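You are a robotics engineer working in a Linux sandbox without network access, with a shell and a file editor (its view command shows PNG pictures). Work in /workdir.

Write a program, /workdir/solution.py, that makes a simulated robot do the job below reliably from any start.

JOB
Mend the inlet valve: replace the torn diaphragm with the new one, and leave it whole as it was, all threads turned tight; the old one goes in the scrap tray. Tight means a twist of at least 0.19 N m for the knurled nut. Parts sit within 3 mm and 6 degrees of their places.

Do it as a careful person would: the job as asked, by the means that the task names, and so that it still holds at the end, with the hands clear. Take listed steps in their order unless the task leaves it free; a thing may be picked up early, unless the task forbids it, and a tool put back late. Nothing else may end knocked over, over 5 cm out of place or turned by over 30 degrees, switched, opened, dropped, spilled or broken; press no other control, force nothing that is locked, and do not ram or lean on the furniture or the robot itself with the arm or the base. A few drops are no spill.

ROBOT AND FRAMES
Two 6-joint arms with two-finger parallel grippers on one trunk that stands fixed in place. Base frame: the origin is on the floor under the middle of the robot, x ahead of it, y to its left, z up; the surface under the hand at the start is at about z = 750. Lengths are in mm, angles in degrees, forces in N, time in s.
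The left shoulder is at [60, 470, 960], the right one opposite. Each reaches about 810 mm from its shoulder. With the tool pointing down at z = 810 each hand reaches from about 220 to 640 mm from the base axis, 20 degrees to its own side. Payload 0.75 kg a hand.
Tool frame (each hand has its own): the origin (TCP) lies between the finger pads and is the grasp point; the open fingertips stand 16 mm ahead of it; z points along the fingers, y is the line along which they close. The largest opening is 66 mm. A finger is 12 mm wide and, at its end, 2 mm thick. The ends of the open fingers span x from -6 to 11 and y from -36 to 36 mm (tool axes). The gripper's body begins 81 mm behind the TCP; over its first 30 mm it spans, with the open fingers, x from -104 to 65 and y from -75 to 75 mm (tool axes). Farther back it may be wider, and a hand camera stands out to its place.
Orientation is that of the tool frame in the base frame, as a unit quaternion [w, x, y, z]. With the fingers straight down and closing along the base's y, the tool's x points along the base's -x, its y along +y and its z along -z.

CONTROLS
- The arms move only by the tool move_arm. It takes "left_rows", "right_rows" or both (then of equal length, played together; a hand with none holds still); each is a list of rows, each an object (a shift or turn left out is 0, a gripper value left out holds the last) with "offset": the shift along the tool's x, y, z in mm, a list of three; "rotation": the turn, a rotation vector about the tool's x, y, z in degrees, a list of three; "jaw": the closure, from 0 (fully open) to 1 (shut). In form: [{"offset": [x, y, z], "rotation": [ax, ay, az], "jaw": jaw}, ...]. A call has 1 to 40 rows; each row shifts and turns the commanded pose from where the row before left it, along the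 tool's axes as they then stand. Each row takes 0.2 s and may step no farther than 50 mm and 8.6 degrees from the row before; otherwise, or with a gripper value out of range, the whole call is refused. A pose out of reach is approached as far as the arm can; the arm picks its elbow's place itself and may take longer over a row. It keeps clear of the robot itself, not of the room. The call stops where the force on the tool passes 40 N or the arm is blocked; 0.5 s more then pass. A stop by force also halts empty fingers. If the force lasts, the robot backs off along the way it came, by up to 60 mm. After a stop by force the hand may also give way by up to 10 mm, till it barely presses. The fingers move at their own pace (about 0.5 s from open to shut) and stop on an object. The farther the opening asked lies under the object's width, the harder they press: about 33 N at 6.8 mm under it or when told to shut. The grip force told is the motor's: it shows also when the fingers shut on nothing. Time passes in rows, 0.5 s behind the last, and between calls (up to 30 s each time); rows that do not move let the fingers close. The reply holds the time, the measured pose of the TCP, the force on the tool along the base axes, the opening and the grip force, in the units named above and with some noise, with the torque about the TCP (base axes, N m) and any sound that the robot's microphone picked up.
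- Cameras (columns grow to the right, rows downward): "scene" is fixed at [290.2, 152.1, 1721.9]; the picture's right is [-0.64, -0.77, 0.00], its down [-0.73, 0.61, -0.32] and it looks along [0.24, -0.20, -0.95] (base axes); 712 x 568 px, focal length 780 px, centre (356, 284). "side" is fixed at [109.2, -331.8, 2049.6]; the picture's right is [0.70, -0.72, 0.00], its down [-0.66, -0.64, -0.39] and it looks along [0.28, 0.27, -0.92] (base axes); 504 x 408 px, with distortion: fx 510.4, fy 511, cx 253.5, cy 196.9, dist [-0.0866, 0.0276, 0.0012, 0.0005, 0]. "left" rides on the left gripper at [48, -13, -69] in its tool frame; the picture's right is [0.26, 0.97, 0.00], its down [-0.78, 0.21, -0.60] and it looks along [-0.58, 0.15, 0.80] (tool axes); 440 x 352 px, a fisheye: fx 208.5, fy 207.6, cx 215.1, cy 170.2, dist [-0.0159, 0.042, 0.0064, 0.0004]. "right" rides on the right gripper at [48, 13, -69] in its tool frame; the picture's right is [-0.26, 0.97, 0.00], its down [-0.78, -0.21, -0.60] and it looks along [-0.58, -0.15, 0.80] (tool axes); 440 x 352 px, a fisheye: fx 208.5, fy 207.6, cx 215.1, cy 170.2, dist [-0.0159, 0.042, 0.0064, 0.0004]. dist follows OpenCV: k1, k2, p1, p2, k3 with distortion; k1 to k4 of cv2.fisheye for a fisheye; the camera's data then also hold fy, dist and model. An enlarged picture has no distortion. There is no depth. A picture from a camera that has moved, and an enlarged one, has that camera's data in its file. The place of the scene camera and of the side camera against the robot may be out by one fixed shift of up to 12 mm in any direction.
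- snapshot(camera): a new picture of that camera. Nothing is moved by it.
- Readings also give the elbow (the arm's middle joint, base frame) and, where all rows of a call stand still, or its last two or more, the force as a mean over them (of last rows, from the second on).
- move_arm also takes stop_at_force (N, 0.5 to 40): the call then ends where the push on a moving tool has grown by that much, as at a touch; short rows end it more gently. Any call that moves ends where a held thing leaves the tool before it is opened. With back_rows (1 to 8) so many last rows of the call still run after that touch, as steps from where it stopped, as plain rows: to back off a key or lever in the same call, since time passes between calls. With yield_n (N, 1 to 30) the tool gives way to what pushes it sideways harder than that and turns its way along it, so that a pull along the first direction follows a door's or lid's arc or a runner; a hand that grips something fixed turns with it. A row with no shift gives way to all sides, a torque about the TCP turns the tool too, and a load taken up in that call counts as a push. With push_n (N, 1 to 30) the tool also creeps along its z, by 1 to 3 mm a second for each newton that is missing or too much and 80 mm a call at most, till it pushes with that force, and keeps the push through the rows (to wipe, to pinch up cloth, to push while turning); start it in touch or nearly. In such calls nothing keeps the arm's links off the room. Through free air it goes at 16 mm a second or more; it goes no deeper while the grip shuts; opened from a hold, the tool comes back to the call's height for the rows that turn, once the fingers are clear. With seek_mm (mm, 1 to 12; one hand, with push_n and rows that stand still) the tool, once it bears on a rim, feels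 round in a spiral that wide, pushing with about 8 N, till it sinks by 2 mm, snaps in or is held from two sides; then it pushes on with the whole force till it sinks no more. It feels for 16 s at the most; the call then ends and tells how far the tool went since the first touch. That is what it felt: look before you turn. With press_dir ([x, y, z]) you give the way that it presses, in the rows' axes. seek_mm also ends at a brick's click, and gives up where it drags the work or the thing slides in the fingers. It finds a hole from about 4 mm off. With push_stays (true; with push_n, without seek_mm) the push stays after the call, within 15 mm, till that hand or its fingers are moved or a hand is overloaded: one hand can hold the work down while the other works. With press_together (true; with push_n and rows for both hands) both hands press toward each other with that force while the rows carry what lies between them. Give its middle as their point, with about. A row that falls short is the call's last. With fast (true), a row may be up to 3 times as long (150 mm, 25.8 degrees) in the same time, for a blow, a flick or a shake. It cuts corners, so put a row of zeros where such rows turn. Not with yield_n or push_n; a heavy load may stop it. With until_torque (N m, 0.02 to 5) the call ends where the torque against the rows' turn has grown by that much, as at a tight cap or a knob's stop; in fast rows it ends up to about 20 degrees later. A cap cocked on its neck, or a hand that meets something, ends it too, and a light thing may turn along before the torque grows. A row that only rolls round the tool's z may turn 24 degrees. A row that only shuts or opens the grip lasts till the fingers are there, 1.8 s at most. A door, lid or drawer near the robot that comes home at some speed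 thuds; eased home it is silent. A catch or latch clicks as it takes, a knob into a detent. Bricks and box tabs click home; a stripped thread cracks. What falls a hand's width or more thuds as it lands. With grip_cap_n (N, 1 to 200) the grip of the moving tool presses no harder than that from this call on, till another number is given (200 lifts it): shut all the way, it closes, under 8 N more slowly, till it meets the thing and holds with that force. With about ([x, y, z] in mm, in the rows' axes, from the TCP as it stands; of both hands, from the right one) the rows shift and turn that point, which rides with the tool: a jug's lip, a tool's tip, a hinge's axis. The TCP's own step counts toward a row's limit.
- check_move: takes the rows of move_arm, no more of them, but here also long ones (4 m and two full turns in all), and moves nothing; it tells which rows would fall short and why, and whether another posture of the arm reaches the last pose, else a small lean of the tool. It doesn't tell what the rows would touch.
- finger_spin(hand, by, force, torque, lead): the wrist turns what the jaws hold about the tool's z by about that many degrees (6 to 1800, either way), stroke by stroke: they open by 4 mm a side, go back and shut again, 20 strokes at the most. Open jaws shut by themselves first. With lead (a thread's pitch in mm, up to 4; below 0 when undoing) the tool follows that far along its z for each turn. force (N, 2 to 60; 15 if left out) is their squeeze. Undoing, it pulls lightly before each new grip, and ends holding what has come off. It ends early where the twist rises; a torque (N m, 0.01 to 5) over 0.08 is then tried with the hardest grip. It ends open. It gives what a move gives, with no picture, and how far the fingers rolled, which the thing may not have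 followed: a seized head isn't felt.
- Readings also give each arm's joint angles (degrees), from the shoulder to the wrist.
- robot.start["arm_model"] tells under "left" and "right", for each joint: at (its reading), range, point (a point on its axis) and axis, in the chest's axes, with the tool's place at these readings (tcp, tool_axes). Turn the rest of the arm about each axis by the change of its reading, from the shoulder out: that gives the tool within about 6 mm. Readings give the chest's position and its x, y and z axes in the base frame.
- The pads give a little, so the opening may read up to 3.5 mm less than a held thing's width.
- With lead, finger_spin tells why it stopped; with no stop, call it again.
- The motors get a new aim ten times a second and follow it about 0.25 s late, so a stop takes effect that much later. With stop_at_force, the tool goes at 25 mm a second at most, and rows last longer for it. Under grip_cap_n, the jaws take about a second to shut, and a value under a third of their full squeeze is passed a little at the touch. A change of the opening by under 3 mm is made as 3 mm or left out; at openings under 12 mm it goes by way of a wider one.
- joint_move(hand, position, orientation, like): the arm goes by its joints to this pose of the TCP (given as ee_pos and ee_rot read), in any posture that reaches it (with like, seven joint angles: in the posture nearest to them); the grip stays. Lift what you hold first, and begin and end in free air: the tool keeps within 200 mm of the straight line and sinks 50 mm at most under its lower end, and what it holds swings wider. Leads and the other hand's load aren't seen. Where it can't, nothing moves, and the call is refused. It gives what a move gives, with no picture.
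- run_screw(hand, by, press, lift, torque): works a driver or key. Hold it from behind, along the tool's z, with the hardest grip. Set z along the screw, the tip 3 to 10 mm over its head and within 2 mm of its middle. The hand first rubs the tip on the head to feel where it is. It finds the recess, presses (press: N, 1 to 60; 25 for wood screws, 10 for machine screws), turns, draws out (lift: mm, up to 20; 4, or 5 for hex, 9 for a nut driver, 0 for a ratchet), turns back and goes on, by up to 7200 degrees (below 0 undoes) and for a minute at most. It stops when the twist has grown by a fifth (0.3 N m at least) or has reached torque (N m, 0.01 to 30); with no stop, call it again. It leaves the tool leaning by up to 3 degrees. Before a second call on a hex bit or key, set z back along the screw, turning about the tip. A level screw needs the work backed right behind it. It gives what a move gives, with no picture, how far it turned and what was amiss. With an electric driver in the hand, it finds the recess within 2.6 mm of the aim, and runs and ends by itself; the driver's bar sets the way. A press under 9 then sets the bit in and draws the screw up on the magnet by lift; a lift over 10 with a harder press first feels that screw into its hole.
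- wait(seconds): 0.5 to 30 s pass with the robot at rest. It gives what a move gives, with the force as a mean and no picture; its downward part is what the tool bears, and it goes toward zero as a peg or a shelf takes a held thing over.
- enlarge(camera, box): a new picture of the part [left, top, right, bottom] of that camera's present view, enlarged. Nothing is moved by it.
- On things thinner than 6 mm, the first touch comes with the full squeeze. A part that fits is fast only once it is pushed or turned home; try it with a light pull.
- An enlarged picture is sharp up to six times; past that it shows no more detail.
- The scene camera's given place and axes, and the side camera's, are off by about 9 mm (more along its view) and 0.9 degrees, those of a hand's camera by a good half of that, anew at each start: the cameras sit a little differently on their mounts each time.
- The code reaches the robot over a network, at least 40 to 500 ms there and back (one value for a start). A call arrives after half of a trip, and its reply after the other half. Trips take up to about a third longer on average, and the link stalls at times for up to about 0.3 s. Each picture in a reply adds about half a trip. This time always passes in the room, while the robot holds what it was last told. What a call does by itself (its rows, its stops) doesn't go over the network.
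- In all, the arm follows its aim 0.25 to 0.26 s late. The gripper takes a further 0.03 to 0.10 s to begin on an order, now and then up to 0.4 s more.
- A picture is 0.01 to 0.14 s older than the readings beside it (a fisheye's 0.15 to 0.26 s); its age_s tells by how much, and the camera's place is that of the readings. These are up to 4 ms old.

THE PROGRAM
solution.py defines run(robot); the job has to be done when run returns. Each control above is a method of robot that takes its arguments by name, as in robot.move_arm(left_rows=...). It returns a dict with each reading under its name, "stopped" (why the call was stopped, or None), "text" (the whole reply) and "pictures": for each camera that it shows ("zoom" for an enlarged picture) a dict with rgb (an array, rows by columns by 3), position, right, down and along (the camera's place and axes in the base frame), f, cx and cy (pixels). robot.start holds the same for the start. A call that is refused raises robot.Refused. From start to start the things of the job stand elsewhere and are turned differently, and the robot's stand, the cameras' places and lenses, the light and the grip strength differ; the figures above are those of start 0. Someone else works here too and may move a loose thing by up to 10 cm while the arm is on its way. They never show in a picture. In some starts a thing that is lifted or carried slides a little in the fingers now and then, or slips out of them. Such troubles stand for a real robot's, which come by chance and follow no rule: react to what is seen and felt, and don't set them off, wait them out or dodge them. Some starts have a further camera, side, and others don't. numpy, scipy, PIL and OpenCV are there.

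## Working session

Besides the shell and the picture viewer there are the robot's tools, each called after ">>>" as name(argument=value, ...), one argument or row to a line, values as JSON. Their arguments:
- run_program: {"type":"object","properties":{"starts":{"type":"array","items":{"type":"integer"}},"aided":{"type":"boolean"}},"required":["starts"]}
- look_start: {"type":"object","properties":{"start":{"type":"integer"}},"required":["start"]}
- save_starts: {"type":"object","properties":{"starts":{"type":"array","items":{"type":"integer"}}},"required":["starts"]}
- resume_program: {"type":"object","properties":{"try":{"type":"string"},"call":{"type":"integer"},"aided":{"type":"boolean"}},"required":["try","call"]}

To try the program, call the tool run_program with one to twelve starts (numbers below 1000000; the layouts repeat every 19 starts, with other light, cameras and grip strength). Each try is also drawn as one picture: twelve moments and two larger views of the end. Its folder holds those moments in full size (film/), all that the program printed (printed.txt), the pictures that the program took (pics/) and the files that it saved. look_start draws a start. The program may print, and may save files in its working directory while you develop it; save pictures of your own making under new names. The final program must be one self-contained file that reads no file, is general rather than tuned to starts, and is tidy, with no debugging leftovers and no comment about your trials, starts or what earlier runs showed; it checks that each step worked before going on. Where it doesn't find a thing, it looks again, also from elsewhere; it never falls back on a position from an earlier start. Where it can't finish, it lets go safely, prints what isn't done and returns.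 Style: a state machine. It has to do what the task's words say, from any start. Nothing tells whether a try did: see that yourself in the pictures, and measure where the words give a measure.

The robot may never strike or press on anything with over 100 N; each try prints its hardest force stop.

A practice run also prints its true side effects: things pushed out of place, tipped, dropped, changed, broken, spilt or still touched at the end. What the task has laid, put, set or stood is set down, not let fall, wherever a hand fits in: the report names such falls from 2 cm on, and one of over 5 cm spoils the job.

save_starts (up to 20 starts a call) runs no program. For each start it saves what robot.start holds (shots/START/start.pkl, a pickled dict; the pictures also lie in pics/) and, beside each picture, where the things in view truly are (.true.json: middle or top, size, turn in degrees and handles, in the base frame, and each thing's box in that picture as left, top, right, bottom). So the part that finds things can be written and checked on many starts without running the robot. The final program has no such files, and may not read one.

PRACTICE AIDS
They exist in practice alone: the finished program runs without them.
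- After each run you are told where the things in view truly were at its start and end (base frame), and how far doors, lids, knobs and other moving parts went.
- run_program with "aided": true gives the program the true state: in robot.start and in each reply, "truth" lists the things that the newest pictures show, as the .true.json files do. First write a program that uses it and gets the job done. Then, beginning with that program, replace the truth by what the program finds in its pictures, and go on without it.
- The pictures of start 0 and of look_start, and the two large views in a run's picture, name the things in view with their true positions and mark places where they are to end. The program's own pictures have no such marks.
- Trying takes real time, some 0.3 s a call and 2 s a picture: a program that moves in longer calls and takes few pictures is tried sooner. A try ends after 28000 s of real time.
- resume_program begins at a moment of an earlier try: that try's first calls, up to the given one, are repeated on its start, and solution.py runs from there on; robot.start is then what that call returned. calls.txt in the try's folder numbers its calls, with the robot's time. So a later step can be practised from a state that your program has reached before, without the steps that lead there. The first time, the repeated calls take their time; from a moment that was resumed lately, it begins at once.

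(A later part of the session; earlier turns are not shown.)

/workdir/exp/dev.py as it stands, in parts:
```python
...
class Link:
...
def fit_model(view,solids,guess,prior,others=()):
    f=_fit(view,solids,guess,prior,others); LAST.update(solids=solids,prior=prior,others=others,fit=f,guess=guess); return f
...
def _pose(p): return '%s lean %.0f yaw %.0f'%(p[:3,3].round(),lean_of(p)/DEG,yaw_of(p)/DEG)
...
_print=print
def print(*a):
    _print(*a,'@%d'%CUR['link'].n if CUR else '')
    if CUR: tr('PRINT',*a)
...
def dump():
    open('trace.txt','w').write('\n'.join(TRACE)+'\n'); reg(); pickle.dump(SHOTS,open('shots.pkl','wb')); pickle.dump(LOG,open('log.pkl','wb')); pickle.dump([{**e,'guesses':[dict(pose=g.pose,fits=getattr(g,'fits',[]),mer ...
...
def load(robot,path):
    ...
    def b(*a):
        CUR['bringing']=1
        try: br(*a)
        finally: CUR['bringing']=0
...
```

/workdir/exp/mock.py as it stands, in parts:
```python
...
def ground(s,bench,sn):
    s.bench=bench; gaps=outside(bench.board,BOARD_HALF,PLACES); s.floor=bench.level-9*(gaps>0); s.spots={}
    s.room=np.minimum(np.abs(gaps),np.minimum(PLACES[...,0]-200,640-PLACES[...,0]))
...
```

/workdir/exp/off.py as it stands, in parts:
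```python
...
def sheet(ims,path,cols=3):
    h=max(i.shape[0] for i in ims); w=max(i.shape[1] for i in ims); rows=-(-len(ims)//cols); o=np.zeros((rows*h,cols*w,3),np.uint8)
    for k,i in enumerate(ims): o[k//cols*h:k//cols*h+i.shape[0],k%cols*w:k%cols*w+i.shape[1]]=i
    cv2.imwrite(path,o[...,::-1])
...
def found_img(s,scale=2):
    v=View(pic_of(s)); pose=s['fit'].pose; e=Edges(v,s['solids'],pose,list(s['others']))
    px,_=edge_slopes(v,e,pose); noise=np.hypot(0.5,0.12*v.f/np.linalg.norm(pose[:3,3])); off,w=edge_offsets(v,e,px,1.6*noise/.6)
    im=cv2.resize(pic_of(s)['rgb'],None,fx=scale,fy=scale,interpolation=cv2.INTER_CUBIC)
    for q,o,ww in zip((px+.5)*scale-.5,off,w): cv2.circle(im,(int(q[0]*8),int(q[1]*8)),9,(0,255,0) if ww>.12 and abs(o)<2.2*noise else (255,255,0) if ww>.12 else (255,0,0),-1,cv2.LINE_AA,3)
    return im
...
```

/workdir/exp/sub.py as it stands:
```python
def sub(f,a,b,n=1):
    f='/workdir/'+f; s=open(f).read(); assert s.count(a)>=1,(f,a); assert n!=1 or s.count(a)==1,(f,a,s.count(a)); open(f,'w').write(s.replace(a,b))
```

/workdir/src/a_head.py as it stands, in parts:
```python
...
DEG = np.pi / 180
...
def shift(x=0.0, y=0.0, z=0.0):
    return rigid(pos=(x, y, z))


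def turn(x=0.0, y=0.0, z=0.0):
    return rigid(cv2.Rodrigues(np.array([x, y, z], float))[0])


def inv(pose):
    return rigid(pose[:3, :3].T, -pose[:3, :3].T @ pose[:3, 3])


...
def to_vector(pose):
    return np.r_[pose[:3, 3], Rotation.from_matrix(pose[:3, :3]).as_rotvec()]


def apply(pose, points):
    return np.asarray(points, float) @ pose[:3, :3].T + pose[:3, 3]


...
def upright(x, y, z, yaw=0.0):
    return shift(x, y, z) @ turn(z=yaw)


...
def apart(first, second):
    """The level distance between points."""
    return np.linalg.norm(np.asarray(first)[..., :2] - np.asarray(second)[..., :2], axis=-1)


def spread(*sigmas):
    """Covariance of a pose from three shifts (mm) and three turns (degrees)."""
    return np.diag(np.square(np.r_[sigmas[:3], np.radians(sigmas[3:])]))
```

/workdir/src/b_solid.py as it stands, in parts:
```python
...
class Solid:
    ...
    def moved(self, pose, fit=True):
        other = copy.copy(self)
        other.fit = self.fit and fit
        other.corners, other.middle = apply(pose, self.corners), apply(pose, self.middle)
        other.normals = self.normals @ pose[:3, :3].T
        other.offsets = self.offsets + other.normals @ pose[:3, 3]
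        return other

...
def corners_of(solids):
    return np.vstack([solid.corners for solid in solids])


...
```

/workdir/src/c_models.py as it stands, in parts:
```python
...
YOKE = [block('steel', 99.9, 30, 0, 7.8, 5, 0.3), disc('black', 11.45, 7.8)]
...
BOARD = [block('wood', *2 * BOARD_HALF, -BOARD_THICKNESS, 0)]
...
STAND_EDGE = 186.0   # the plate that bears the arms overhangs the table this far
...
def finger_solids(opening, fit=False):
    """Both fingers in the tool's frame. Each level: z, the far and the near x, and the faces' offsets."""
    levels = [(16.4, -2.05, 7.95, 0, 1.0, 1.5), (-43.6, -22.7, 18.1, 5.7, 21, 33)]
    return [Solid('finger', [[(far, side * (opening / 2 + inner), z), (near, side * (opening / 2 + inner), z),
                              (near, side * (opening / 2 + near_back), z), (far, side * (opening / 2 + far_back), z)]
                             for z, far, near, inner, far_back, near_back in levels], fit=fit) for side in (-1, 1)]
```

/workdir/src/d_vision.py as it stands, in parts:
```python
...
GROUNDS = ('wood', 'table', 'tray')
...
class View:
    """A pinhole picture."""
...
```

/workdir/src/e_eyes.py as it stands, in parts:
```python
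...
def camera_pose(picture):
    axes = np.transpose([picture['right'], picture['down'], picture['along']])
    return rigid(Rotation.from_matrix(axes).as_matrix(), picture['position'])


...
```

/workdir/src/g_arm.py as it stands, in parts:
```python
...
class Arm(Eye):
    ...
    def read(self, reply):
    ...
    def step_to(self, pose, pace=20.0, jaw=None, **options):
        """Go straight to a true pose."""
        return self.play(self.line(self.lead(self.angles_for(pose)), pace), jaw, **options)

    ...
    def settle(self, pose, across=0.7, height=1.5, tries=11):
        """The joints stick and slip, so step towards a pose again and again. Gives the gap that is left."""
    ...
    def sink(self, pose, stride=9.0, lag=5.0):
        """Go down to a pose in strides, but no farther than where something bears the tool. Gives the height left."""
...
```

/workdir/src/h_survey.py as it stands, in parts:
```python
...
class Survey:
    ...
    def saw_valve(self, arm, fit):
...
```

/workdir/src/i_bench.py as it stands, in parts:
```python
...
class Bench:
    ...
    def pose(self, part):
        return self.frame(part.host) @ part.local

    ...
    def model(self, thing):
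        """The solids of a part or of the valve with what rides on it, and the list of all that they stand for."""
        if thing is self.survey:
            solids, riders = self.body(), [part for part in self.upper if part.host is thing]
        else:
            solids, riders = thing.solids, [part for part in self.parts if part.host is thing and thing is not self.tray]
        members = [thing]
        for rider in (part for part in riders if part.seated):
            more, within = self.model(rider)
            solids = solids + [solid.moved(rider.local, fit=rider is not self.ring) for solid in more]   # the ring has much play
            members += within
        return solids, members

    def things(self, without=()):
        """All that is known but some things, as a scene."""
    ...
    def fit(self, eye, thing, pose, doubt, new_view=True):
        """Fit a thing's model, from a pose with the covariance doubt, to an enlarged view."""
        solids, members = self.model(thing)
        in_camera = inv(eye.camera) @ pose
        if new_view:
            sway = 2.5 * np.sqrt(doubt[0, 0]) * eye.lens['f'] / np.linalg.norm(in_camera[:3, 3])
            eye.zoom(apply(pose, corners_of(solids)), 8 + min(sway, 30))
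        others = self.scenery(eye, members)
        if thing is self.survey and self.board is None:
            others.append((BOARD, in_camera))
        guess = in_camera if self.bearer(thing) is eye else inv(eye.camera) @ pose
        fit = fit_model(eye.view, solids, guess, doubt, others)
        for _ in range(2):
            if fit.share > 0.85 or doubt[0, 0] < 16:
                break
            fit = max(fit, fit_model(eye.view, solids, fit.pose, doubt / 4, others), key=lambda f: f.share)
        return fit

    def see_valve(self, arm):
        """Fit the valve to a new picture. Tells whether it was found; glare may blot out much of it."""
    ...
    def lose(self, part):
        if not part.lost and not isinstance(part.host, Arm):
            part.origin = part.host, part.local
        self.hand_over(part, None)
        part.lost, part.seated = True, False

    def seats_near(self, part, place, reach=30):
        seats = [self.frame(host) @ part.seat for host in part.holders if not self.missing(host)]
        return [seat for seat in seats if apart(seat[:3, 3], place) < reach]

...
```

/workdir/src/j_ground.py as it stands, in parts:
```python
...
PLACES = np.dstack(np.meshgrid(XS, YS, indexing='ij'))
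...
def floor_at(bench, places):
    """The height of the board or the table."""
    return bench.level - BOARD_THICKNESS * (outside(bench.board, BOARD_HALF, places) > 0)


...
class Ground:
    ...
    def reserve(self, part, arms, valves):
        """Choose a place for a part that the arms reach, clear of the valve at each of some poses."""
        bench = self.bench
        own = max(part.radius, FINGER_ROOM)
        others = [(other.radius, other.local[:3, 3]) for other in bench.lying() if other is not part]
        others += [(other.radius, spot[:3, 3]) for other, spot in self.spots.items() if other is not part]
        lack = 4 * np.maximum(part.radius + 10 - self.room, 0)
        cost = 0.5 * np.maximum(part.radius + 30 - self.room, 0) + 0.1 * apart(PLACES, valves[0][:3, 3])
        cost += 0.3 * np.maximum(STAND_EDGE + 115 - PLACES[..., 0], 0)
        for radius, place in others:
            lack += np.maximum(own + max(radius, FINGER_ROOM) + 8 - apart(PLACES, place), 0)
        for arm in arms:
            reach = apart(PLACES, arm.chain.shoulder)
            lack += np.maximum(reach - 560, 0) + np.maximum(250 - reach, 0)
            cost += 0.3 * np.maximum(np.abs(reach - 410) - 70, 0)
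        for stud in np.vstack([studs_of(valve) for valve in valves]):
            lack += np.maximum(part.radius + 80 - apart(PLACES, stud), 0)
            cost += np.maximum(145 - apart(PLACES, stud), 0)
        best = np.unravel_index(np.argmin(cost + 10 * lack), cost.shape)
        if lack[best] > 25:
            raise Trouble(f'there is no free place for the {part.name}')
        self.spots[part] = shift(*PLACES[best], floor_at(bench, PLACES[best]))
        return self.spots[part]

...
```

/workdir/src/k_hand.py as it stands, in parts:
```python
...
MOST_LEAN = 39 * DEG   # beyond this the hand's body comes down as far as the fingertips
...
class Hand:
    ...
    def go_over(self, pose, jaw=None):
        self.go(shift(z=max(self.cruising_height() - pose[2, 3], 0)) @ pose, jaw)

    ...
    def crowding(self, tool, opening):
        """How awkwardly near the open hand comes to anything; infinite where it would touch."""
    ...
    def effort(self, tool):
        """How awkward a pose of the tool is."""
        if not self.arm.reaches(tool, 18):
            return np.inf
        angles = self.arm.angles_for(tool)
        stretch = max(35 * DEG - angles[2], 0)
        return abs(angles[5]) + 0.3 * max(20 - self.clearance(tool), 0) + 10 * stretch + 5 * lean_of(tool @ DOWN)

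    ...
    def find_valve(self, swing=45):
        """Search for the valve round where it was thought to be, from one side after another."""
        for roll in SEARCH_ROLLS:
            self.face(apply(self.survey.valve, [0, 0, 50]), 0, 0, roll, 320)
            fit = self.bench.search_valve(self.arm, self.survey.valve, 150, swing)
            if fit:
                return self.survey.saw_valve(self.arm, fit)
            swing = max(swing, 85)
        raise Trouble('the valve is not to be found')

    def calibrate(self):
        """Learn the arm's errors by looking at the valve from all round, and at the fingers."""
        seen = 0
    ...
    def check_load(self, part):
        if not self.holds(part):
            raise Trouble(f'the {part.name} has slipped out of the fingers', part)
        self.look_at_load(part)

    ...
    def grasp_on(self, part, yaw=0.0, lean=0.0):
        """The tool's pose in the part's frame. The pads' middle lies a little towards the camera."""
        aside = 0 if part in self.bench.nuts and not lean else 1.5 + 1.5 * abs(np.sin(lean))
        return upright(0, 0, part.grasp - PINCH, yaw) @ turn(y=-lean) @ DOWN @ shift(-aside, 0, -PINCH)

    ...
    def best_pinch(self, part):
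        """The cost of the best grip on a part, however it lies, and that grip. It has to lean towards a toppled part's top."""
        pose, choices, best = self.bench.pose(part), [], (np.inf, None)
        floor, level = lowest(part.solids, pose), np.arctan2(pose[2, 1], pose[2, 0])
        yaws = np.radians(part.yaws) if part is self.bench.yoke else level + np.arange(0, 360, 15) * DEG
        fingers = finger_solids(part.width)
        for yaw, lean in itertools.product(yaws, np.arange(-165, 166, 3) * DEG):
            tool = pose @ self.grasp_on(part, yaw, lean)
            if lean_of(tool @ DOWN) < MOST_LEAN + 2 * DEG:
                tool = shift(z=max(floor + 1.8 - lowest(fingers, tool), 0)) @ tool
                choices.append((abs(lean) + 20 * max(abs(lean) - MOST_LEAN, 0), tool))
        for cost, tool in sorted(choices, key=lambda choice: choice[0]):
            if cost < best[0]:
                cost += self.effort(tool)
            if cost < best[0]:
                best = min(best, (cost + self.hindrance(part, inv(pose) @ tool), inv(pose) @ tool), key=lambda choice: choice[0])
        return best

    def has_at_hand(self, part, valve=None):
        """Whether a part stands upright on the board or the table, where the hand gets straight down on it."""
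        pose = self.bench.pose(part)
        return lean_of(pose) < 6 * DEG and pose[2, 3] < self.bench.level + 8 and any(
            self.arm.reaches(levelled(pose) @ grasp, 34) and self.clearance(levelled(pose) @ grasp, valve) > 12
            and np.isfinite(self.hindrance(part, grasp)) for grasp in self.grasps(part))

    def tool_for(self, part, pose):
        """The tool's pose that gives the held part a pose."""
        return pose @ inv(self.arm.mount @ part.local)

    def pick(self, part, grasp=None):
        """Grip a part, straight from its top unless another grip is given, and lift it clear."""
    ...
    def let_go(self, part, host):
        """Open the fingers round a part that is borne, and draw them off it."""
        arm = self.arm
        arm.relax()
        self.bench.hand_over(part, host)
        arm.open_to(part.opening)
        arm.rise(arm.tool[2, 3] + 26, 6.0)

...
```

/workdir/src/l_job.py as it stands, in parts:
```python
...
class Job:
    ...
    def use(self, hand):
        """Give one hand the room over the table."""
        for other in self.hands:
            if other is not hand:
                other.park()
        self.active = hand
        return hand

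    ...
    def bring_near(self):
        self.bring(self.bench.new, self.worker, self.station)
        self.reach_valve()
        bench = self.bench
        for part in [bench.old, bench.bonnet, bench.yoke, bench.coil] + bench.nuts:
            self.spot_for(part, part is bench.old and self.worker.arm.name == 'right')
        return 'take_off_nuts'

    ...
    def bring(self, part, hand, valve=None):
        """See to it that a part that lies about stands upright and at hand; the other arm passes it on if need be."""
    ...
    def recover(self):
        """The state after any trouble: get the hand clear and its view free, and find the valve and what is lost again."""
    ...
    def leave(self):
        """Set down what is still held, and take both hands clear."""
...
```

```bash
cd /workdir; nproc; cat exp/sub.py; cat build.sh; cat > exp/mc.py <<'E'
import sys
exec(open('/workdir/exp/off.py').read())
class L: n=0
class R: start={}; Refused=Exception
def one(run,N=25):
    f=sorted(glob.glob(f'/workdir/runs/{run}/s*_take_off_nuts.pkl'))[0]
    job=load(R,f); b=job.bench; rng=np.random.default_rng(1)
    job.ground.spots={}
    parts=[b.old,b.bonnet,b.yoke,b.coil]+b.nuts
    job.reach_valve=lambda:None; job.bring=lambda *a:None; job.bring_near()
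    for p in parts: p.host=None; p.local=job.ground.spots[p]@turn(z=rng.uniform(0,6.3))
    out=[run+' '+' '.join('%s(%d,%d)'%(p.name[:2],*p.local[:2,3]) for p in parts)]; tot=bad=0
    for p in parts+[b.new]:
        home=p.local; n=0
        for _ in range(400):
            a=rng.uniform(0,6.3); r=rng.uniform(45,100); pose=shift(r*np.cos(a),r*np.sin(a))@home@turn(z=rng.uniform(0,6.3))
            c=apply(pose,corners_of(p.solids))
            if np.any(floor_at(b,c)!=floor_at(b,home[:3,3])): continue
            p.local=pose
            gaps=[s.gaps(apply(inv(at),c)).min() for solids,at in b.things(b.model(p)[1]) for s in solids if s.stuff not in GROUNDS]
            gaps+=[s.gaps(apply(inv(pose)@at,corners_of(solids))).min() for solids,at in b.things(b.model(p)[1])[3:] for s in p.solids]
            if min(gaps)<8: continue
            n+=1; tot+=1
            if not job.worker.has_at_hand(p) and all(h.best_pinch(p)[1] is None for h in (job.worker,job.helper)):
                bad+=1; out.append('   %s %s gap %.0f dv %.0f'%(p.name,_pose(pose),min(gaps),apart(pose[:3,3],job.survey.valve[:3,3])))
            if n>=N: break
        p.local=home
    _print('\n'.join(out),'\n   bad %d of %d'%(bad,tot))
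one(sys.argv[1])
E
time (ls -d runs/050_* | xargs -n1 basename | xargs -P 4 -n1 python3 -W ignore exp/mc.py)
```

```text
2
def sub(f,a,b,n=1):
    f='/workdir/'+f; s=open(f).read(); assert s.count(a)>=1,(f,a); assert n!=1 or s.count(a)==1,(f,a,s.count(a)); open(f,'w').write(s.replace(a,b))
#!/bin/bash
# build.sh 'python expr using robot' (dev) ;  build.sh  (final)
cd /workdir
if [ -z "$1" ]; then cat src/[a-z]_*.py > solution.py; else (cat src/[a-z]_*.py exp/dev.py; printf '\ndef run(robot):\n    %s\n' "$1") > solution.py; fi
python3 -m py_compile solution.py
050_start122 to(300,-32) bo(348,-232) yo(364,-344) co(304,-128) kn(532,-396) kn(400,-432) 
   bad 0 of 175
050_start126 to(300,-24) bo(300,-148) yo(316,-260) co(456,-420) kn(364,-344) kn(536,-380)
   yoke [ 228. -246.  751.] lean 0 yaw -76 gap 36 dv 277
   yoke [ 244. -287.  751.] lean 0 yaw 100 gap 36 dv 290
   yoke [ 226. -293.  751.] lean 0 yaw 53 gap 36 dv 308 
   bad 3 of 175
050_start123 to(300,184) bo(312,280) yo(492,456) co(388,448) kn(272,108) kn(372,356)
   knurled nut [189. 142. 748.] lean 0 yaw -163 gap 34 dv 261
   knurled nut [186. 146. 748.] lean 0 yaw 54 gap 34 dv 265 
   bad 2 of 175
050_start128 to(300,-36) bo(300,-136) yo(312,-248) co(456,-428) kn(376,-388) kn(536,-384)
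   yoke [ 224. -234.  749.] lean 0 yaw -76 gap 38 dv 267
   yoke [ 240. -275.  749.] lean 0 yaw 100 gap 38 dv 272
   yoke [ 222. -281.  749.] lean 0 yaw 53 gap 38 dv 291 
   bad 3 of 175
050_start127 to(300,-36) bo(304,-136) yo(308,-248) co(520,-284) kn(432,-300) kn(344,-336)
   yoke [ 220. -234.  750.] lean 0 yaw -76 gap 37 dv 271
   yoke [ 236. -275.  750.] lean 0 yaw 100 gap 37 dv 277
   yoke [ 218. -281.  750.] lean 0 yaw 53 gap 37 dv 295
   yoke [ 236. -218.  750.] lean 0 yaw -128 gap 23 dv 250
   yoke [ 242. -302.  750.] lean 0 yaw 99 gap 37 dv 288 
   bad 5 of 175
050_start124 to(276,40) bo(424,-300) yo(276,-172) co(404,-464) kn(516,-268) kn(264,-52)
   yoke [ 213. -194.  748.] lean 0 yaw -71 gap 39 dv 233
   yoke [ 224. -190.  748.] lean 0 yaw 85 gap 39 dv 222
   yoke [ 178. -164.  748.] lean 0 yaw 104 gap 39 dv 248
   knurled nut [173. -14. 748.] lean 0 yaw -154 gap 34 dv 236
   knurled nut [167. -46. 748.] lean 0 yaw 8 gap 34 dv 238 
   bad 5 of 175
050_start129 to(296,4) bo(496,-264) yo(276,-176) co(436,-416) kn(392,-260) kn(524,-388)
   yoke [ 198. -199.  750.] lean 0 yaw 94 gap 38 dv 265
   yoke [ 208. -123.  750.] lean 0 yaw -76 gap 38 dv 233
   yoke [ 201. -155.  750.] lean 0 yaw 88 gap 38 dv 246
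   yoke [ 181. -164.  750.] lean 0 yaw 144 gap 38 dv 268
   yoke [ 229. -186.  750.] lean 0 yaw -90 gap 38 dv 232
   yoke [ 226. -224.  750.] lean 0 yaw 75 gap 38 dv 253
   yoke [ 195. -159.  750.] lean 0 yaw 137 gap 38 dv 253 
   bad 7 of 175
050_start125 to(300,144) bo(432,388) yo(296,240) co(280,56) kn(520,260) kn(524,356)
   yoke [208. 254. 751.] lean 0 yaw -76 gap 36 dv 294
   yoke [211. 204. 751.] lean 0 yaw 123 gap 36 dv 261
   yoke [224. 213. 751.] lean 0 yaw 100 gap 36 dv 255
   yoke [206. 207. 751.] lean 0 yaw 53 gap 36 dv 267
   coil [208.  86. 751.] lean 0 yaw 162 gap 14 dv 224
   coil [184.  53. 751.] lean 0 yaw 66 gap 14 dv 247 
   bad 6 of 175
050_start133 to(300,-32) bo(316,-160) yo(320,-272) co(468,-472) kn(368,-76) kn(560,-320)
   yoke [ 232. -258.  750.] lean 0 yaw -76 gap 37 dv 282 
   bad 1 of 175
050_start131 to(296,-32) bo(392,-456) yo(256,-256) co(304,-508) kn(296,-112) kn(440,-344)
   yoke [ 224. -220.  748.] lean 0 yaw -77 gap 39 dv 276
   yoke [ 185. -267.  748.] lean 0 yaw -113 gap 39 dv 327
   yoke [ 205. -307.  748.] lean 0 yaw 65 gap 39 dv 327
   yoke [ 294. -344.  748.] lean 0 yaw -68 gap 45 dv 277
   yoke [ 212. -305.  748.] lean 0 yaw -64 gap 39 dv 319
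   yoke [ 212. -295.  748.] lean 0 yaw 88 gap 39 dv 315
   yoke [ 177. -245.  748.] lean 0 yaw -169 gap 39 dv 328
   yoke [ 203. -219.  748.] lean 0 yaw 44 gap 39 dv 296 
   bad 8 of 175
050_start132 to(284,16) bo(280,-88) yo(276,-200) co(436,-416) kn(388,-236) kn(520,-384)
   yoke [ 206. -220.  750.] lean 0 yaw 127 gap 37 dv 274
   yoke [ 191. -163.  750.] lean 0 yaw -169 gap 37 dv 262
   yoke [ 180. -203.  750.] lean 0 yaw 136 gap 37 dv 288
   yoke [ 215. -239.  750.] lean 0 yaw 66 gap 37 dv 278
   yoke [ 188. -208.  750.] lean 0 yaw 52 gap 37 dv 283
   yoke [ 215. -191.  750.] lean 0 yaw -99 gap 37 dv 251
   yoke [ 193. -166.  750.] lean 0 yaw 137 gap 37 dv 260
   yoke [ 201. -222.  750.] lean 0 yaw -77 gap 37 dv 279
   yoke [ 190. -162.  750.] lean 0 yaw -6 gap 37 dv 262
   yoke [ 221. -175.  750.] lean 0 yaw -73 gap 28 dv 239 
   bad 10 of 175
050_start130 to(260,-52) bo(280,-148) yo(412,-376) co(484,-224) kn(396,-240) kn(312,-240)
   torn diaphragm [ 182. -100.  747.] lean 0 yaw 87 gap 26 dv 236
   torn diaphragm [172. -56. 747.] lean 0 yaw -69 gap 26 dv 242 
   bad 2 of 175
real	4m1.791s
user	7m32.352s
sys	0m0.534s
```

```bash
cd /workdir; cp -r src old_src_058; cat > /tmp/e.py <<'E'
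exec(open('/workdir/exp/sub.py').read())
sub('src/j_ground.py',"""        cost += 0.3 * np.maximum(STAND_EDGE + 115 - PLACES[..., 0], 0)
""","""        weight, margin = (0.9, 165) if part is bench.yoke else (0.4, 115)   # the yoke leaves the hand no choice of turn
        cost += weight * np.maximum(STAND_EDGE + margin - PLACES[..., 0], 0)
""")
sub('src/l_job.py',"[bench.old, bench.bonnet, bench.yoke, bench.coil]","[bench.old, bench.yoke, bench.bonnet, bench.coil]")
sub('src/k_hand.py',"""        yaws = np.radians(part.yaws) if part is self.bench.yoke else level + np.arange(0, 360, 15) * DEG
        fingers = finger_solids(part.width)
        for yaw, lean in itertools.product(yaws, np.arange(-165, 166, 3) * DEG):
            tool = pose @ self.grasp_on(part, yaw, lean)
""","""        holds = [(0, level + yaw * DEG) for yaw in range(0, 360, 15)]
        if part is self.bench.yoke:
            holds = itertools.product((0, -20, 20, -35, 35), np.radians(part.yaws))
        fingers = finger_solids(part.width)
        for (along, yaw), lean in itertools.product(holds, np.arange(-165, 166, 3) * DEG):
            tool = pose @ shift(along) @ self.grasp_on(part, yaw, lean)
""")
sub('src/k_hand.py',"choices.append((abs(lean) + 20 * max(abs(lean) - MOST_LEAN, 0), tool))","choices.append(((along / 25) ** 2 + abs(lean) + 20 * max(abs(lean) - MOST_LEAN, 0), tool))")
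E
python3 /tmp/e.py; time (ls -d runs/050_* | xargs -n1 basename | xargs -P 2 -n1 python3 -W ignore exp/mc.py)
```

```text
050_start122 to(300,-32) bo(360,-344) yo(352,-232) co(304,-128) kn(532,-396) kn(400,-436) 
   bad 0 of 175
050_start123 to(304,196) bo(316,292) yo(492,456) co(388,448) kn(292,116) kn(564,308) 
   bad 0 of 175
050_start124 to(276,40) bo(276,-172) yo(424,-300) co(404,-464) kn(512,-264) kn(308,-264) 
   bad 0 of 175
050_start126 to(300,-24) bo(300,-148) yo(456,-428) co(320,-256) kn(364,-336) kn(536,-376) 
   bad 0 of 175
050_start125 to(304,156) bo(504,396) yo(392,384) co(284,68) kn(316,236) kn(520,260) 
   bad 0 of 175
050_start127 to(300,-36) bo(304,-136) yo(528,-280) co(312,-244) kn(436,-304) kn(344,-328) 
   bad 0 of 175
050_start128 to(300,-36) bo(300,-136) yo(452,-436) co(316,-244) kn(348,-328) kn(532,-384) 
   bad 0 of 175
050_start129 to(300,4) bo(436,-424) yo(496,-264) co(276,-168) kn(392,-260) kn(300,-256)
   coil [ 188. -176.  750.] lean 0 yaw -17 gap 15 dv 266
   coil [ 185. -139.  750.] lean 0 yaw 8 gap 15 dv 258 
   bad 2 of 175
050_start130 to(260,-52) bo(280,-148) yo(412,-376) co(484,-224) kn(396,-240) kn(312,-240)
   torn diaphragm [ 182. -100.  747.] lean 0 yaw 87 gap 26 dv 236
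   torn diaphragm [172. -56. 747.] lean 0 yaw -69 gap 26 dv 242 
   bad 2 of 175
050_start131 to(296,-32) bo(252,-280) yo(396,-456) co(308,-508) kn(440,-344) kn(296,-112) 
   bad 0 of 175
050_start133 to(300,-32) bo(316,-160) yo(460,-480) co(324,-268) kn(368,-76) kn(560,-320) 
   bad 0 of 175
050_start132 to(292,36) bo(280,-88) yo(436,-424) co(276,-196) kn(388,-236) kn(524,-384)
   coil [ 204. -166.  750.] lean 0 yaw 162 gap 16 dv 250
   coil [ 180. -199.  750.] lean 0 yaw 66 gap 16 dv 286
   coil [ 188. -204.  750.] lean 0 yaw -17 gap 14 dv 281 
   bad 3 of 175
real	4m41.074s
user	8m20.983s
sys	0m0.554s
```

```bash
cd /workdir; cat src/d_vision.py; sed -n 1,45p src/b_solid.py; cat runs/058_start139/pics/363_zoom.json | head -c 700
```

```text
# ---------------------------------------------------------------- fitting models to pictures

def log_colour(rgb):
    """Brightness, red against green and yellow against blue, all as logarithms."""
    return np.log(np.asarray(rgb, np.float32) + 10) @ np.float32([[1 / 3, 1, 0.5], [1 / 3, -1, 0.5], [1 / 3, 0, -1]])


# Each stuff's usual colour, and how far its brightness and its two hues stray.
STUFFS = {
    'wood': ((160, 115, 70), (0.25, 0.06, 0.10)),
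    'table': ((160, 148, 128), (0.30, 0.06, 0.10)),
    'green': ((55, 72, 52), (0.25, 0.07, 0.10)),
    'white': ((200, 185, 162), (0.35, 0.06, 0.10)),
    'black': ((40, 34, 30), (0.45, 0.12, 0.14)),
    'red': ((140, 30, 24), (0.35, 0.20, 0.15)),
    'tray': ((200, 60, 45), (0.35, 0.20, 0.15)),
    'blue': ((25, 55, 115), (0.40, 0.22, 0.35)),
    'brown': ((95, 62, 40), (0.35, 0.10, 0.14)),
    'copper': ((170, 85, 40), (0.55, 0.18, 0.25)),
    'brass': ((150, 100, 30), (0.55, 0.14, 0.30)),
    'steel': ((160, 140, 125), (0.70, 0.20, 0.22)),
    'finger': ((22, 19, 16), (0.45, 0.15, 0.20)),
    'any': ((110, 95, 80), (1.00, 0.40, 0.45)),
}
STUFF_NAMES = list(STUFFS)
STUFF_MEAN = log_colour([colour for colour, _ in STUFFS.values()])
STUFF_VAR = np.square([stray for _, stray in STUFFS.values()])
GROUNDS = ('wood', 'table', 'tray')


def cast(scene, rays, backdrop=0.0):
    """How far unit rays from the origin go in a scene, a list of (solids, pose), and what stuff they meet.

    The ground counts as lying farther off by backdrop, so that it hides nothing of a model that is guessed too low.
    """
    far = np.full(len(rays), np.inf)
    stuff = np.full(len(rays), STUFF_NAMES.index('any'))
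    for solids, pose in scene:
        eye, local = inv(pose)[:3, 3], rays @ pose[:3, :3]
        for solid in solids:
            reach = solid.hit(eye, local) + backdrop * (solid.stuff in GROUNDS)
            nearer = reach < far
            far[nearer], stuff[nearer] = reach[nearer], STUFF_NAMES.index(solid.stuff)
    return far, stuff


class View:
    """A pinhole picture."""

    def __init__(self, picture):
        self.rgb = cv2.GaussianBlur(picture['rgb'].astype(np.float32), (0, 0), 0.6)
        self.f = picture['f']
        self.centre = np.array([picture['cx'], picture['cy']]) - 0.5
        self.size = np.array(self.rgb.shape[1::-1])

    def project(self, points):
        return self.f * points[:, :2] / np.maximum(points[:, 2:], 1.0) + self.centre

    def rays(self, pixels):
        return unit(np.c_[(pixels - self.centre) / self.f, np.ones(len(pixels))])

    def inside(self, pixels, margin=0):
        return np.all((pixels >= margin) & (pixels <= self.size - 1 - margin), axis=-1)

    def colours(self, pixels):
        pixels = np.float32(pixels)
        return cv2.remap(self.rgb, pixels[..., 0], pixels[..., 1], cv2.INTER_LINEAR, borderMode=cv2.BORDER_REPLICATE)


class Edges:
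    """Points on a model's visible edges, with the change of colour that is to be expected across each."""

    def __init__(self, view, solids, pose, others, spacing=4.0, guard=3.0):
        eye = inv(pose)[:3, 3]
        points, normals, creased = [np.zeros((0, 3))], [np.zeros((0, 2))], []
        for solid in solids:
            edges = solid.outline(eye)
            if not solid.fit or not len(edges):
                continue
            seen = apply(pose, solid.corners)
            edges = edges[(seen[edges, 2] > 10).all(1)]
            pixels = view.project(seen)
            step = pixels[edges[:, 1]] - pixels[edges[:, 0]]
            length = np.linalg.norm(step, axis=1)
            ends = np.cumsum(length)
            marks = np.arange(spacing / 2, length.sum(), spacing)
            which = np.searchsorted(ends, marks)
            part = 1 - (ends[which] - marks) / length[which]
            first, second = solid.corners[edges[which, 0]], solid.corners[edges[which, 1]]
            points.append(first + part[:, None] * (second - first))
            normals.append(unit(step[which])[:, ::-1] * [1, -1])
            creased += [solid.creases] * len(which)
        points, normals, creased = np.vstack(points), np.vstack(normals), np.array(creased, bool)
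        seen = apply(pose, points)
        pixels = view.project(seen)
        keep = view.inside(pixels, 3)
        points, normals, creased, seen, pixels = (a[keep] for a in (points, normals, creased, seen, pixels))
        probes = np.vstack([pixels + side * normals for side in (-guard, -1.0, 1.0, guard)])
        far, stuff = (a.reshape(4, -1) for a in cast([(solids, pose)] + others, view.rays(probes), 1000))
        depth = np.linalg.norm(seen, axis=1)
        slack = 1.5 + 4 * depth / view.f
        keep = (far > depth - slack)[1:3].all(0) & (stuff[0] == stuff[1]) & (stuff[2] == stuff[3])
        keep &= (stuff[1] != stuff[2]) | creased
        self.points, self.normals = points[keep], normals[keep]
        before, after = stuff[1, keep], stuff[2, keep]
        self.change = (STUFF_MEAN[after] - STUFF_MEAN[before]) * [0.85, 0.65, 0.62]
        self.stray = STUFF_VAR[after] + STUFF_VAR[before] + np.square(self.change * [0.15, 0.3, 0.3])

    def scan(self, view, pixels, reach, pitch=0.5):
        """Look across each edge. Gives the offsets, the contrast and how well each place matches."""
        lag = int(round(2 / pitch))
        offsets = np.arange(-int(reach / pitch) - lag, int(reach / pitch) + lag + 1) * pitch
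        line = pixels[:, None] + offsets[None, :, None] * self.normals[:, None]
        along = 1.2 * self.normals[:, None, ::-1] * [1, -1]
        rgb = (view.colours(line - along) + view.colours(line) + view.colours(line + along)) / 3
        tone = log_colour(rgb)
        change = tone[:, 2 * lag:] - tone[:, :-2 * lag]
        size = np.sum(np.square(change / np.float32([0.22, 0.10, 0.16])), axis=2)
        odd = np.sum(np.square(change - self.change[:, None]) / self.stray[:, None], axis=2)
        match = size / (1 + size) / (1 + odd / 6) ** 3 * view.inside(line[:, lag:-lag], 2)
        contrast = np.linalg.norm(rgb[:, lag + 1:1 - lag] - rgb[:, lag - 1:-lag - 1], axis=2)
        return offsets[lag:-lag], contrast, match


class Fit:
    """A model's pose in the camera's frame, its information matrix, and how many of its edge points were found and missed."""

    def __init__(self, pose, info=None, count=0, missed=0):
        self.pose, self.count, self.missed = pose, count, missed
        self.share = count / max(count + missed, 1)
        self.info = np.zeros((6, 6)) if info is None else info


def edge_slopes(view, edges, pose):
    """Pixels of the edge points, and how they move across their edges with the model's own six motions."""
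    seen = apply(pose, edges.points)
    pixels = view.project(seen)
    across = np.c_[edges.normals, -np.sum(edges.normals * seen[:, :2], axis=1) / seen[:, 2]] * view.f / seen[:, 2:]
    across = across @ pose[:3, :3]
    return pixels, np.c_[across, np.cross(edges.points, across)]


def coarse_pose(view, solids, guess, prior, others):
    """The best of many poses drawn round the guess, narrowed down in a few rounds."""
    edges = Edges(view, solids, guess, others, spacing=7.0)
    if len(edges.points) < 8:
        return guess
    pixels, slopes = edge_slopes(view, edges, guess)
    sway = np.sqrt(np.einsum('ij,jk,ik->i', slopes, prior, slopes))
    reach = float(np.clip(3 * np.percentile(sway, 80), 6, 90))
    offsets, _, match = edges.scan(view, pixels, reach, pitch=1.0)
    match = np.float32(np.pad(match - match.mean(1, keepdims=True), ((0, 0), (1, 1))))
    rng, rows = np.random.default_rng(0), np.arange(len(pixels))
    root = np.linalg.cholesky(prior)
    draws = np.vstack([np.zeros(6), 1.2 * rng.standard_normal((2500, 6))])
    for blur in (reach / 8, reach / 16, reach / 32, reach / 64):
        soft = cv2.GaussianBlur(match, (0, 1), max(blur, 0.8))
        soft /= max(float(np.percentile(soft.max(1), 75)), 1e-3)
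        moved = np.rint(draws @ root.T @ slopes.T - offsets[0] + 1).astype(int)
        score = soft[rows, np.clip(moved, 0, soft.shape[1] - 1)].mean(1) - 0.004 * np.sum(draws ** 2, axis=1)
        best = draws[np.argsort(-score)[:25]]
        gain = root.T @ slopes.T @ slopes @ root / len(rows) / max(blur, 1.0) ** 2
        jitter = np.linalg.cholesky(np.linalg.inv(2 * gain + 4 * np.eye(6)))
        draws = np.vstack([best, np.repeat(best, 60, axis=0) + rng.standard_normal((1500, 6)) @ jitter.T])
    return guess @ from_vector(root @ best[0])


def edge_offsets(view, edges, pixels, width):
    """For each edge point the offset to the likeliest edge in the picture, and that edge's worth."""
    offsets, contrast, match = edges.scan(view, pixels, 2.5 * width + 1)
    peak = (contrast[:, 1:-1] >= contrast[:, :-2]) & (contrast[:, 1:-1] > contrast[:, 2:])
    strength = contrast[:, 1:-1] / (contrast.max(1, keepdims=True) + 1e-6)
    worth = peak * match[:, 1:-1] * np.sqrt(strength)
    best = np.argmax(worth * np.exp(-0.5 * (offsets[1:-1] / width) ** 2), axis=1)
    rows = np.arange(len(best))
    low, top, high = (contrast[rows, best + k] for k in range(3))
    return offsets[best + 1] + 0.25 * (high - low) / np.maximum(2 * top - low - high, 1e-3), worth[rows, best]


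def fit_model(view, solids, guess, prior, others=()):
    """Fit a model to the picture, from a guess whose covariance in the model's own axes is prior."""
    others = list(others)
    pose = coarse_pose(view, solids, guess, prior, others)
    firmness = np.linalg.inv(prior)
    for width in (4.0, 2.5, 1.6):
        edges = Edges(view, solids, pose, others)
        if len(edges.points) < 8:
            return Fit(pose)
        noise = np.hypot(0.5, 0.12 * view.f / np.linalg.norm(pose[:3, 3]))
        for _ in range(3):
            pixels, slopes = edge_slopes(view, edges, pose)
            offset, worth = edge_offsets(view, edges, pixels, width * noise / 0.6)
            weight = np.minimum(worth / 0.4, 1) / (1 + (offset / (0.8 * width * noise)) ** 2) ** 2 / (3 * noise) ** 2
            info = slopes.T @ (weight[:, None] * slopes)
            pull = slopes.T @ (weight * offset) - firmness @ to_vector(inv(guess) @ pose)
            pose = pose @ from_vector(np.linalg.solve(info + firmness, pull))
    found = (worth > 0.12) & (np.abs(offset) < 2.2 * noise)
    return Fit(pose, info, int(found.sum()), int((~found).sum()))


# ---------------------------------------------------------------- convex solids

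class Solid:
    """A convex body through rings of equally many corners, made of one stuff."""

    def __init__(self, stuff, rings, at=None, fit=True, creases=False):
        rings = np.array(rings, float)
        if at is not None:
            rings = apply(at, rings)
        self.stuff, self.fit, self.creases = stuff, fit, creases
        levels, n = rings.shape[:2]
        self.corners = rings.reshape(-1, 3)
        self.middle = self.corners.mean(0)
        self.radius = np.linalg.norm(self.corners - self.middle, axis=1).max()
        after = np.roll(rings, -1, axis=1)
        sides = np.cross(after[1:] - rings[:-1], rings[1:] - after[:-1]).reshape(-1, 3)
        ends = [np.cross(rings[k], after[k]).sum(0) for k in (0, -1)]
        normals = unit(np.vstack([sides, ends]))
        anchors = np.vstack([rings[:-1].reshape(-1, 3), rings[0, :1], rings[-1, :1]])
        normals *= np.sign(np.sum(normals * (anchors - self.middle), axis=1))[:, None]
        self.normals, self.offsets = normals, np.sum(normals * anchors, axis=1)
        index = np.arange(levels * n).reshape(levels, n)
        side = index[:-1]
        below = np.vstack([np.full(n, side.size), side])
        above = np.vstack([side, np.full(n, side.size + 1)])
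        self.edges = np.vstack([np.c_[index.ravel(), np.roll(index, -1, 1).ravel()],
                                np.c_[index[:-1].ravel(), index[1:].ravel()]])
        self.faces = np.vstack([np.c_[below.ravel(), above.ravel()],
                                np.c_[side.ravel(), np.roll(side, 1, 1).ravel()]])
        self.sharp = np.sum(normals[self.faces[:, 0]] * normals[self.faces[:, 1]], axis=1) < 0.5

    def moved(self, pose, fit=True):
        other = copy.copy(self)
        other.fit = self.fit and fit
        other.corners, other.middle = apply(pose, self.corners), apply(pose, self.middle)
        other.normals = self.normals @ pose[:3, :3].T
        other.offsets = self.offsets + other.normals @ pose[:3, 3]
        return other

    def outline(self, eye):
        """The edges that bound the body as seen from eye, and its creases if they are of use."""
        front = (self.normals @ eye > self.offsets)[self.faces]
        shown = front[:, 0] != front[:, 1]
{"position": [397.5, -204.2, 1107.0], "right": [-0.4282, 0.9037, -0.0012], "down": [0.7014, 0.3332, 0.6301], "along": [0.5698, 0.2689, -0.7766], "f": 586.2, "cx": 160.9, "cy": 464.2, "age_s": 0.231}
```

```bash
cd /workdir; diff -rq src old_src_058; cat > /tmp/a.py <<'E'
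exec(open('/workdir/exp/off.py').read())
import json
class R: start={}; Refused=Exception
job=load(R,'/workdir/runs/050_start124/s0343_strip.pkl'); b=job.bench
def view(n):
    p=json.load(open(f'/workdir/runs/058_start139/pics/{n}.json')); p['rgb']=cv2.imread(f'/workdir/runs/058_start139/pics/{n}.png')[...,::-1].copy(); return View(p),camera_pose(p)
full=b.model(job.survey)[0]; b.yoke.host=None; bare=b.model(job.survey)[0]
for n in ['363_zoom','375_zoom','383_zoom','394_zoom','450_zoom']:
    v,cam=view(n); best=None
    for dx,dy in itertools.product((-15,0,15),repeat=2):
        g=inv(cam)@upright(485+dx,-139+dy,759,-78*DEG)
        f=fit_model(v,full,g,spread(8,8,5,3,3,6),[(BOARD,g)]); f=fit_model(v,full,f.pose,spread(3,3,3,2,2,3),[(BOARD,f.pose)])
        best=f if best is None or f.count>best.count else best
    g=best.pose@upright(2,-2,1,2*DEG); pr=spread(6,6,4,2.5,2.5,7)
    a=fit_model(v,bare,g,pr,[(BOARD,g)]); c=fit_model(v,bare,g,pr,[(BOARD,g),(YOKE,g@b.yoke.seat)])
    d=fit_model(v,bare+[s.moved(b.yoke.seat,fit=False) for s in YOKE],g,pr,[(BOARD,g)])
    _print(n,'with yoke %.2f n%d | without %.2f n%d | as scenery %.2f n%d | as unfitted piece %.2f n%d'%(best.share,best.count,a.share,a.count,c.share,c.count,d.share,d.count),(to_vector(inv(best.pose)@d.pose)/U).round(1))
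E
python3 -W ignore /tmp/a.py
```

```text
Files src/j_ground.py and old_src_058/j_ground.py differ
Files src/k_hand.py and old_src_058/k_hand.py differ
Files src/l_job.py and old_src_058/l_job.py differ
363_zoom with yoke 0.72 n308 | without 0.43 n133 | as scenery 0.61 n127 | as unfitted piece 0.62 n130 [-0.   0.1  0.2  0.8  0.2 -0.1]
375_zoom with yoke 0.57 n211 | without 0.42 n104 | as scenery 0.49 n100 | as unfitted piece 0.48 n96 [-0.6 -0.6  1.8  0.6  0.1 -0.1]
383_zoom with yoke 0.72 n311 | without 0.43 n131 | as scenery 0.63 n130 | as unfitted piece 0.63 n130 [-0.   0.1  0.1  0.8  0.2 -0.1]
394_zoom with yoke 0.55 n207 | without 0.41 n100 | as scenery 0.50 n101 | as unfitted piece 0.52 n103 [-0.3 -0.3  0.8  0.6  0.3 -0. ]
450_zoom with yoke 0.74 n267 | without 0.36 n97 | as scenery 0.60 n98 | as unfitted piece 0.59 n96 [-0.   0.4  0.   0.8  0.2 -0.3]
```

```bash
cd /workdir; cat >> /tmp/a.py <<'E'
    if n in('363_zoom','375_zoom'):
        LAST.setdefault('ims',[]).append(found_img(dict(pic=v.pic,jpg=v.jpg,fit=best,solids=full,others=[(BOARD,best.pose)]),1.4))
sheet(LAST['ims'],'/tmp/o.png',2)
E
python3 -W ignore /tmp/a.py >/dev/null
```

```text
(no output)
```

View /tmp/o.png

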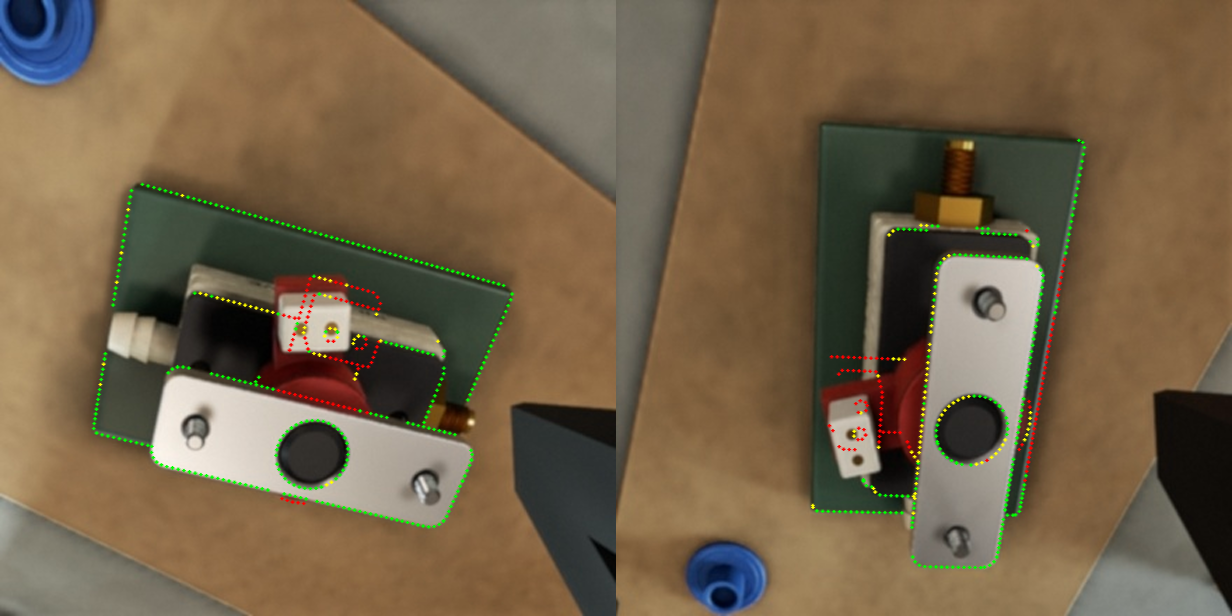

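```bash
cd /workdir; cat > /tmp/e.py <<'E'
exec(open('/workdir/exp/sub.py').read())
sub('src/i_bench.py',"""        if thing is self.survey and self.board is None:
            others.append((BOARD, in_camera))
""","""        if thing is self.survey:
            unsure = [part for part in self.upper if part.lost and self.seats_near(part, part.local[:3, 3])]
            others += [(part.solids, in_camera @ part.seat) for part in unsure]   # they may still hide some of the valve
            others += [(BOARD, in_camera)] if self.board is None else []
""")
sub('src/k_hand.py',"""            if fit:
                return self.survey.saw_valve(self.arm, fit)
            swing = max(swing, 85)
""","""            if fit:
                self.survey.saw_valve(self.arm, fit)
            if fit or (self.bench.board is not None and self.bench.see_valve(self.arm)):
                return
            swing = max(swing, 85)
""")
E
python3 /tmp/e.py; cat >> exp/dev.py <<'E'
def corner(job,plan):
    """lay the yoke by the stand with an end grip, then fetch it"""
    h,b=job.worker,job.bench; y=b.yoke; job.state=job.interrupted='build_up'
    for x,yy,yaw in plan:
        t0=CUR['link'].n
        try:
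            goal=upright(x,yy,floor_at(b,np.array([x,yy])),yaw*DEG); best=None
            for flip,g in itertools.product((0,np.pi),(0,np.pi)):
                for lean in (0,15,-15,30,-30):
                    grasp=turn(z=flip)@shift(35)@h.grasp_on(y,g,lean*DEG); end=goal@turn(z=flip)
                    c=h.effort(y.local@grasp)+h.effort(end@grasp)+h.crowding(shift(z=2)@end@grasp,46)+abs(lean)/10
                    if best is None or c<best[0]: best=(c,grasp,end)
            if not np.isfinite(best[0]): print('cannot lay',x,yy,yaw); continue
            job.use(h).pick(y,best[1]); tool=lambda:h.tool_for(y,best[2])
            h.go_over(tool()); h.arm.step_to(shift(z=30)@tool()); h.check_load(y); h.arm.settle(shift(z=10)@tool(),2,2.5,3); h.arm.sink(shift(z=-3)@tool()); h.let_go(y,None)
            b.lose(y); job.state='recover'; job.recover(); print('found',_pose(y.local),'at hand',h.has_at_hand(y))
            job.bring(y,h); print((x,yy,yaw),'ok',_pose(y.local),'from',t0)
        except job.setbacks as t:
            print((x,yy,yaw),'FAILED',t,'from',t0); job.leave()
        dump()
    job.state='build_up'
    return job
E
./build.sh "drive(corner(load(robot,'/workdir/runs/050_start124/s0488_build_up.pkl'),[(228,-200,55),(232,-180,-60)]),'run_nuts_down')"; cat exp/tr.sh
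```

```text
#!/bin/bash
# tr.sh run from to : compact trace
awk -v a=$2 -v b=$3 '$1>=a && $1<=b' /workdir/runs/$1/trace.txt | grep -v "${4:-height\|jaw}" | sed 's/knurled //; s/  */ /g; s/\[ /[/; s/-0\.\([] ]\)/0\1/g; s/\([0-9]\)\.\([] ]\)/\1\2/g' | cut -c1-100 | awk '/ roll /{printf "%s/%s ", $3,$7; next}{print}'
```

>>> resume_program(
  try="050_start124",
  call=488,
)

```text
start 124: the program ran to its end; ended at 998 s after 151 calls; force stops 0; side effects: none; picture: runs/059_start124/film.png
truly, at the start (base frame, mm): inlet valve body middle [438.0, -17.0, 816.0], turned -96.0 degrees; new diaphragm middle [453.0, -206.0, 770.0], turned 138.0 degrees; valve bonnet middle [438.0, -17.0, 832.0], turned -96.0 degrees; spacer ring middle [438.0, -17.0, 819.0], turned -96.0 degrees; solenoid coil middle [427.0, -16.0, 839.0], turned -96.0 degrees; yoke plate middle [438.0, -17.0, 857.0], turned -96.0 degrees; coil plug middle [404.0, -13.0, 842.0], turned -96.0 degrees; knurled nut middle [442.0, 21.0, 869.0], turned -96.0 degrees; knurled nut middle [434.0, -55.0, 869.0], turned -96.0 degrees; inlet scrap top [417.0, 146.0, 763.0], turned -92.0 degrees; scrap tray middle [417.0, 146.0, 770.0], turned -92.0 degrees; inlet valve parts board middle [471.0, -71.0, 754.0], turned -92.0 degrees
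truly, at the end (base frame, mm): inlet valve body middle [403.0, -60.0, 816.0], turned -94.0 degrees; new diaphragm middle [403.0, -60.0, 800.0], turned -155.0 degrees; valve bonnet middle [403.0, -60.0, 832.0], turned -94.0 degrees; spacer ring middle [403.0, -60.0, 819.0], turned -94.0 degrees; solenoid coil middle [392.0, -59.0, 839.0], turned -94.0 degrees; yoke plate middle [403.0, -61.0, 858.0], turned -94.0 degrees; coil plug middle [369.0, -58.0, 842.0], turned -94.0 degrees; knurled nut middle [518.0, -266.0, 766.0], turned -23.0 degrees; knurled nut middle [307.0, -263.0, 757.0], turned 2.0 degrees; torn diaphragm middle [278.0, 45.0, 761.0], turned -121.0 degrees; inlet scrap top [416.0, 145.0, 763.0], turned -92.0 degrees; inlet valve parts board middle [470.0, -72.0, 754.0], turned -92.0 degrees; scrap tray middle [416.0, 145.0, 770.0], turned -92.0 degrees; inlet valve leaflet middle [786.0, 96.0, 883.0], turned -101.0 degrees; green shorts middle [702.0, 478.0, 781.0], its own corners (two of the hem, then the upper outer ends) [[743.0, 525.0, 751.0], [636.0, 505.0, 751.0], [624.0, 494.0, 784.0], [699.0, 584.0, 752.0]], the middle of its top edge [622.0, 444.0, 807.0], 22% lying open
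cannot lay 228 -200 55 @488
cannot lay 232 -180 -60 @488
```

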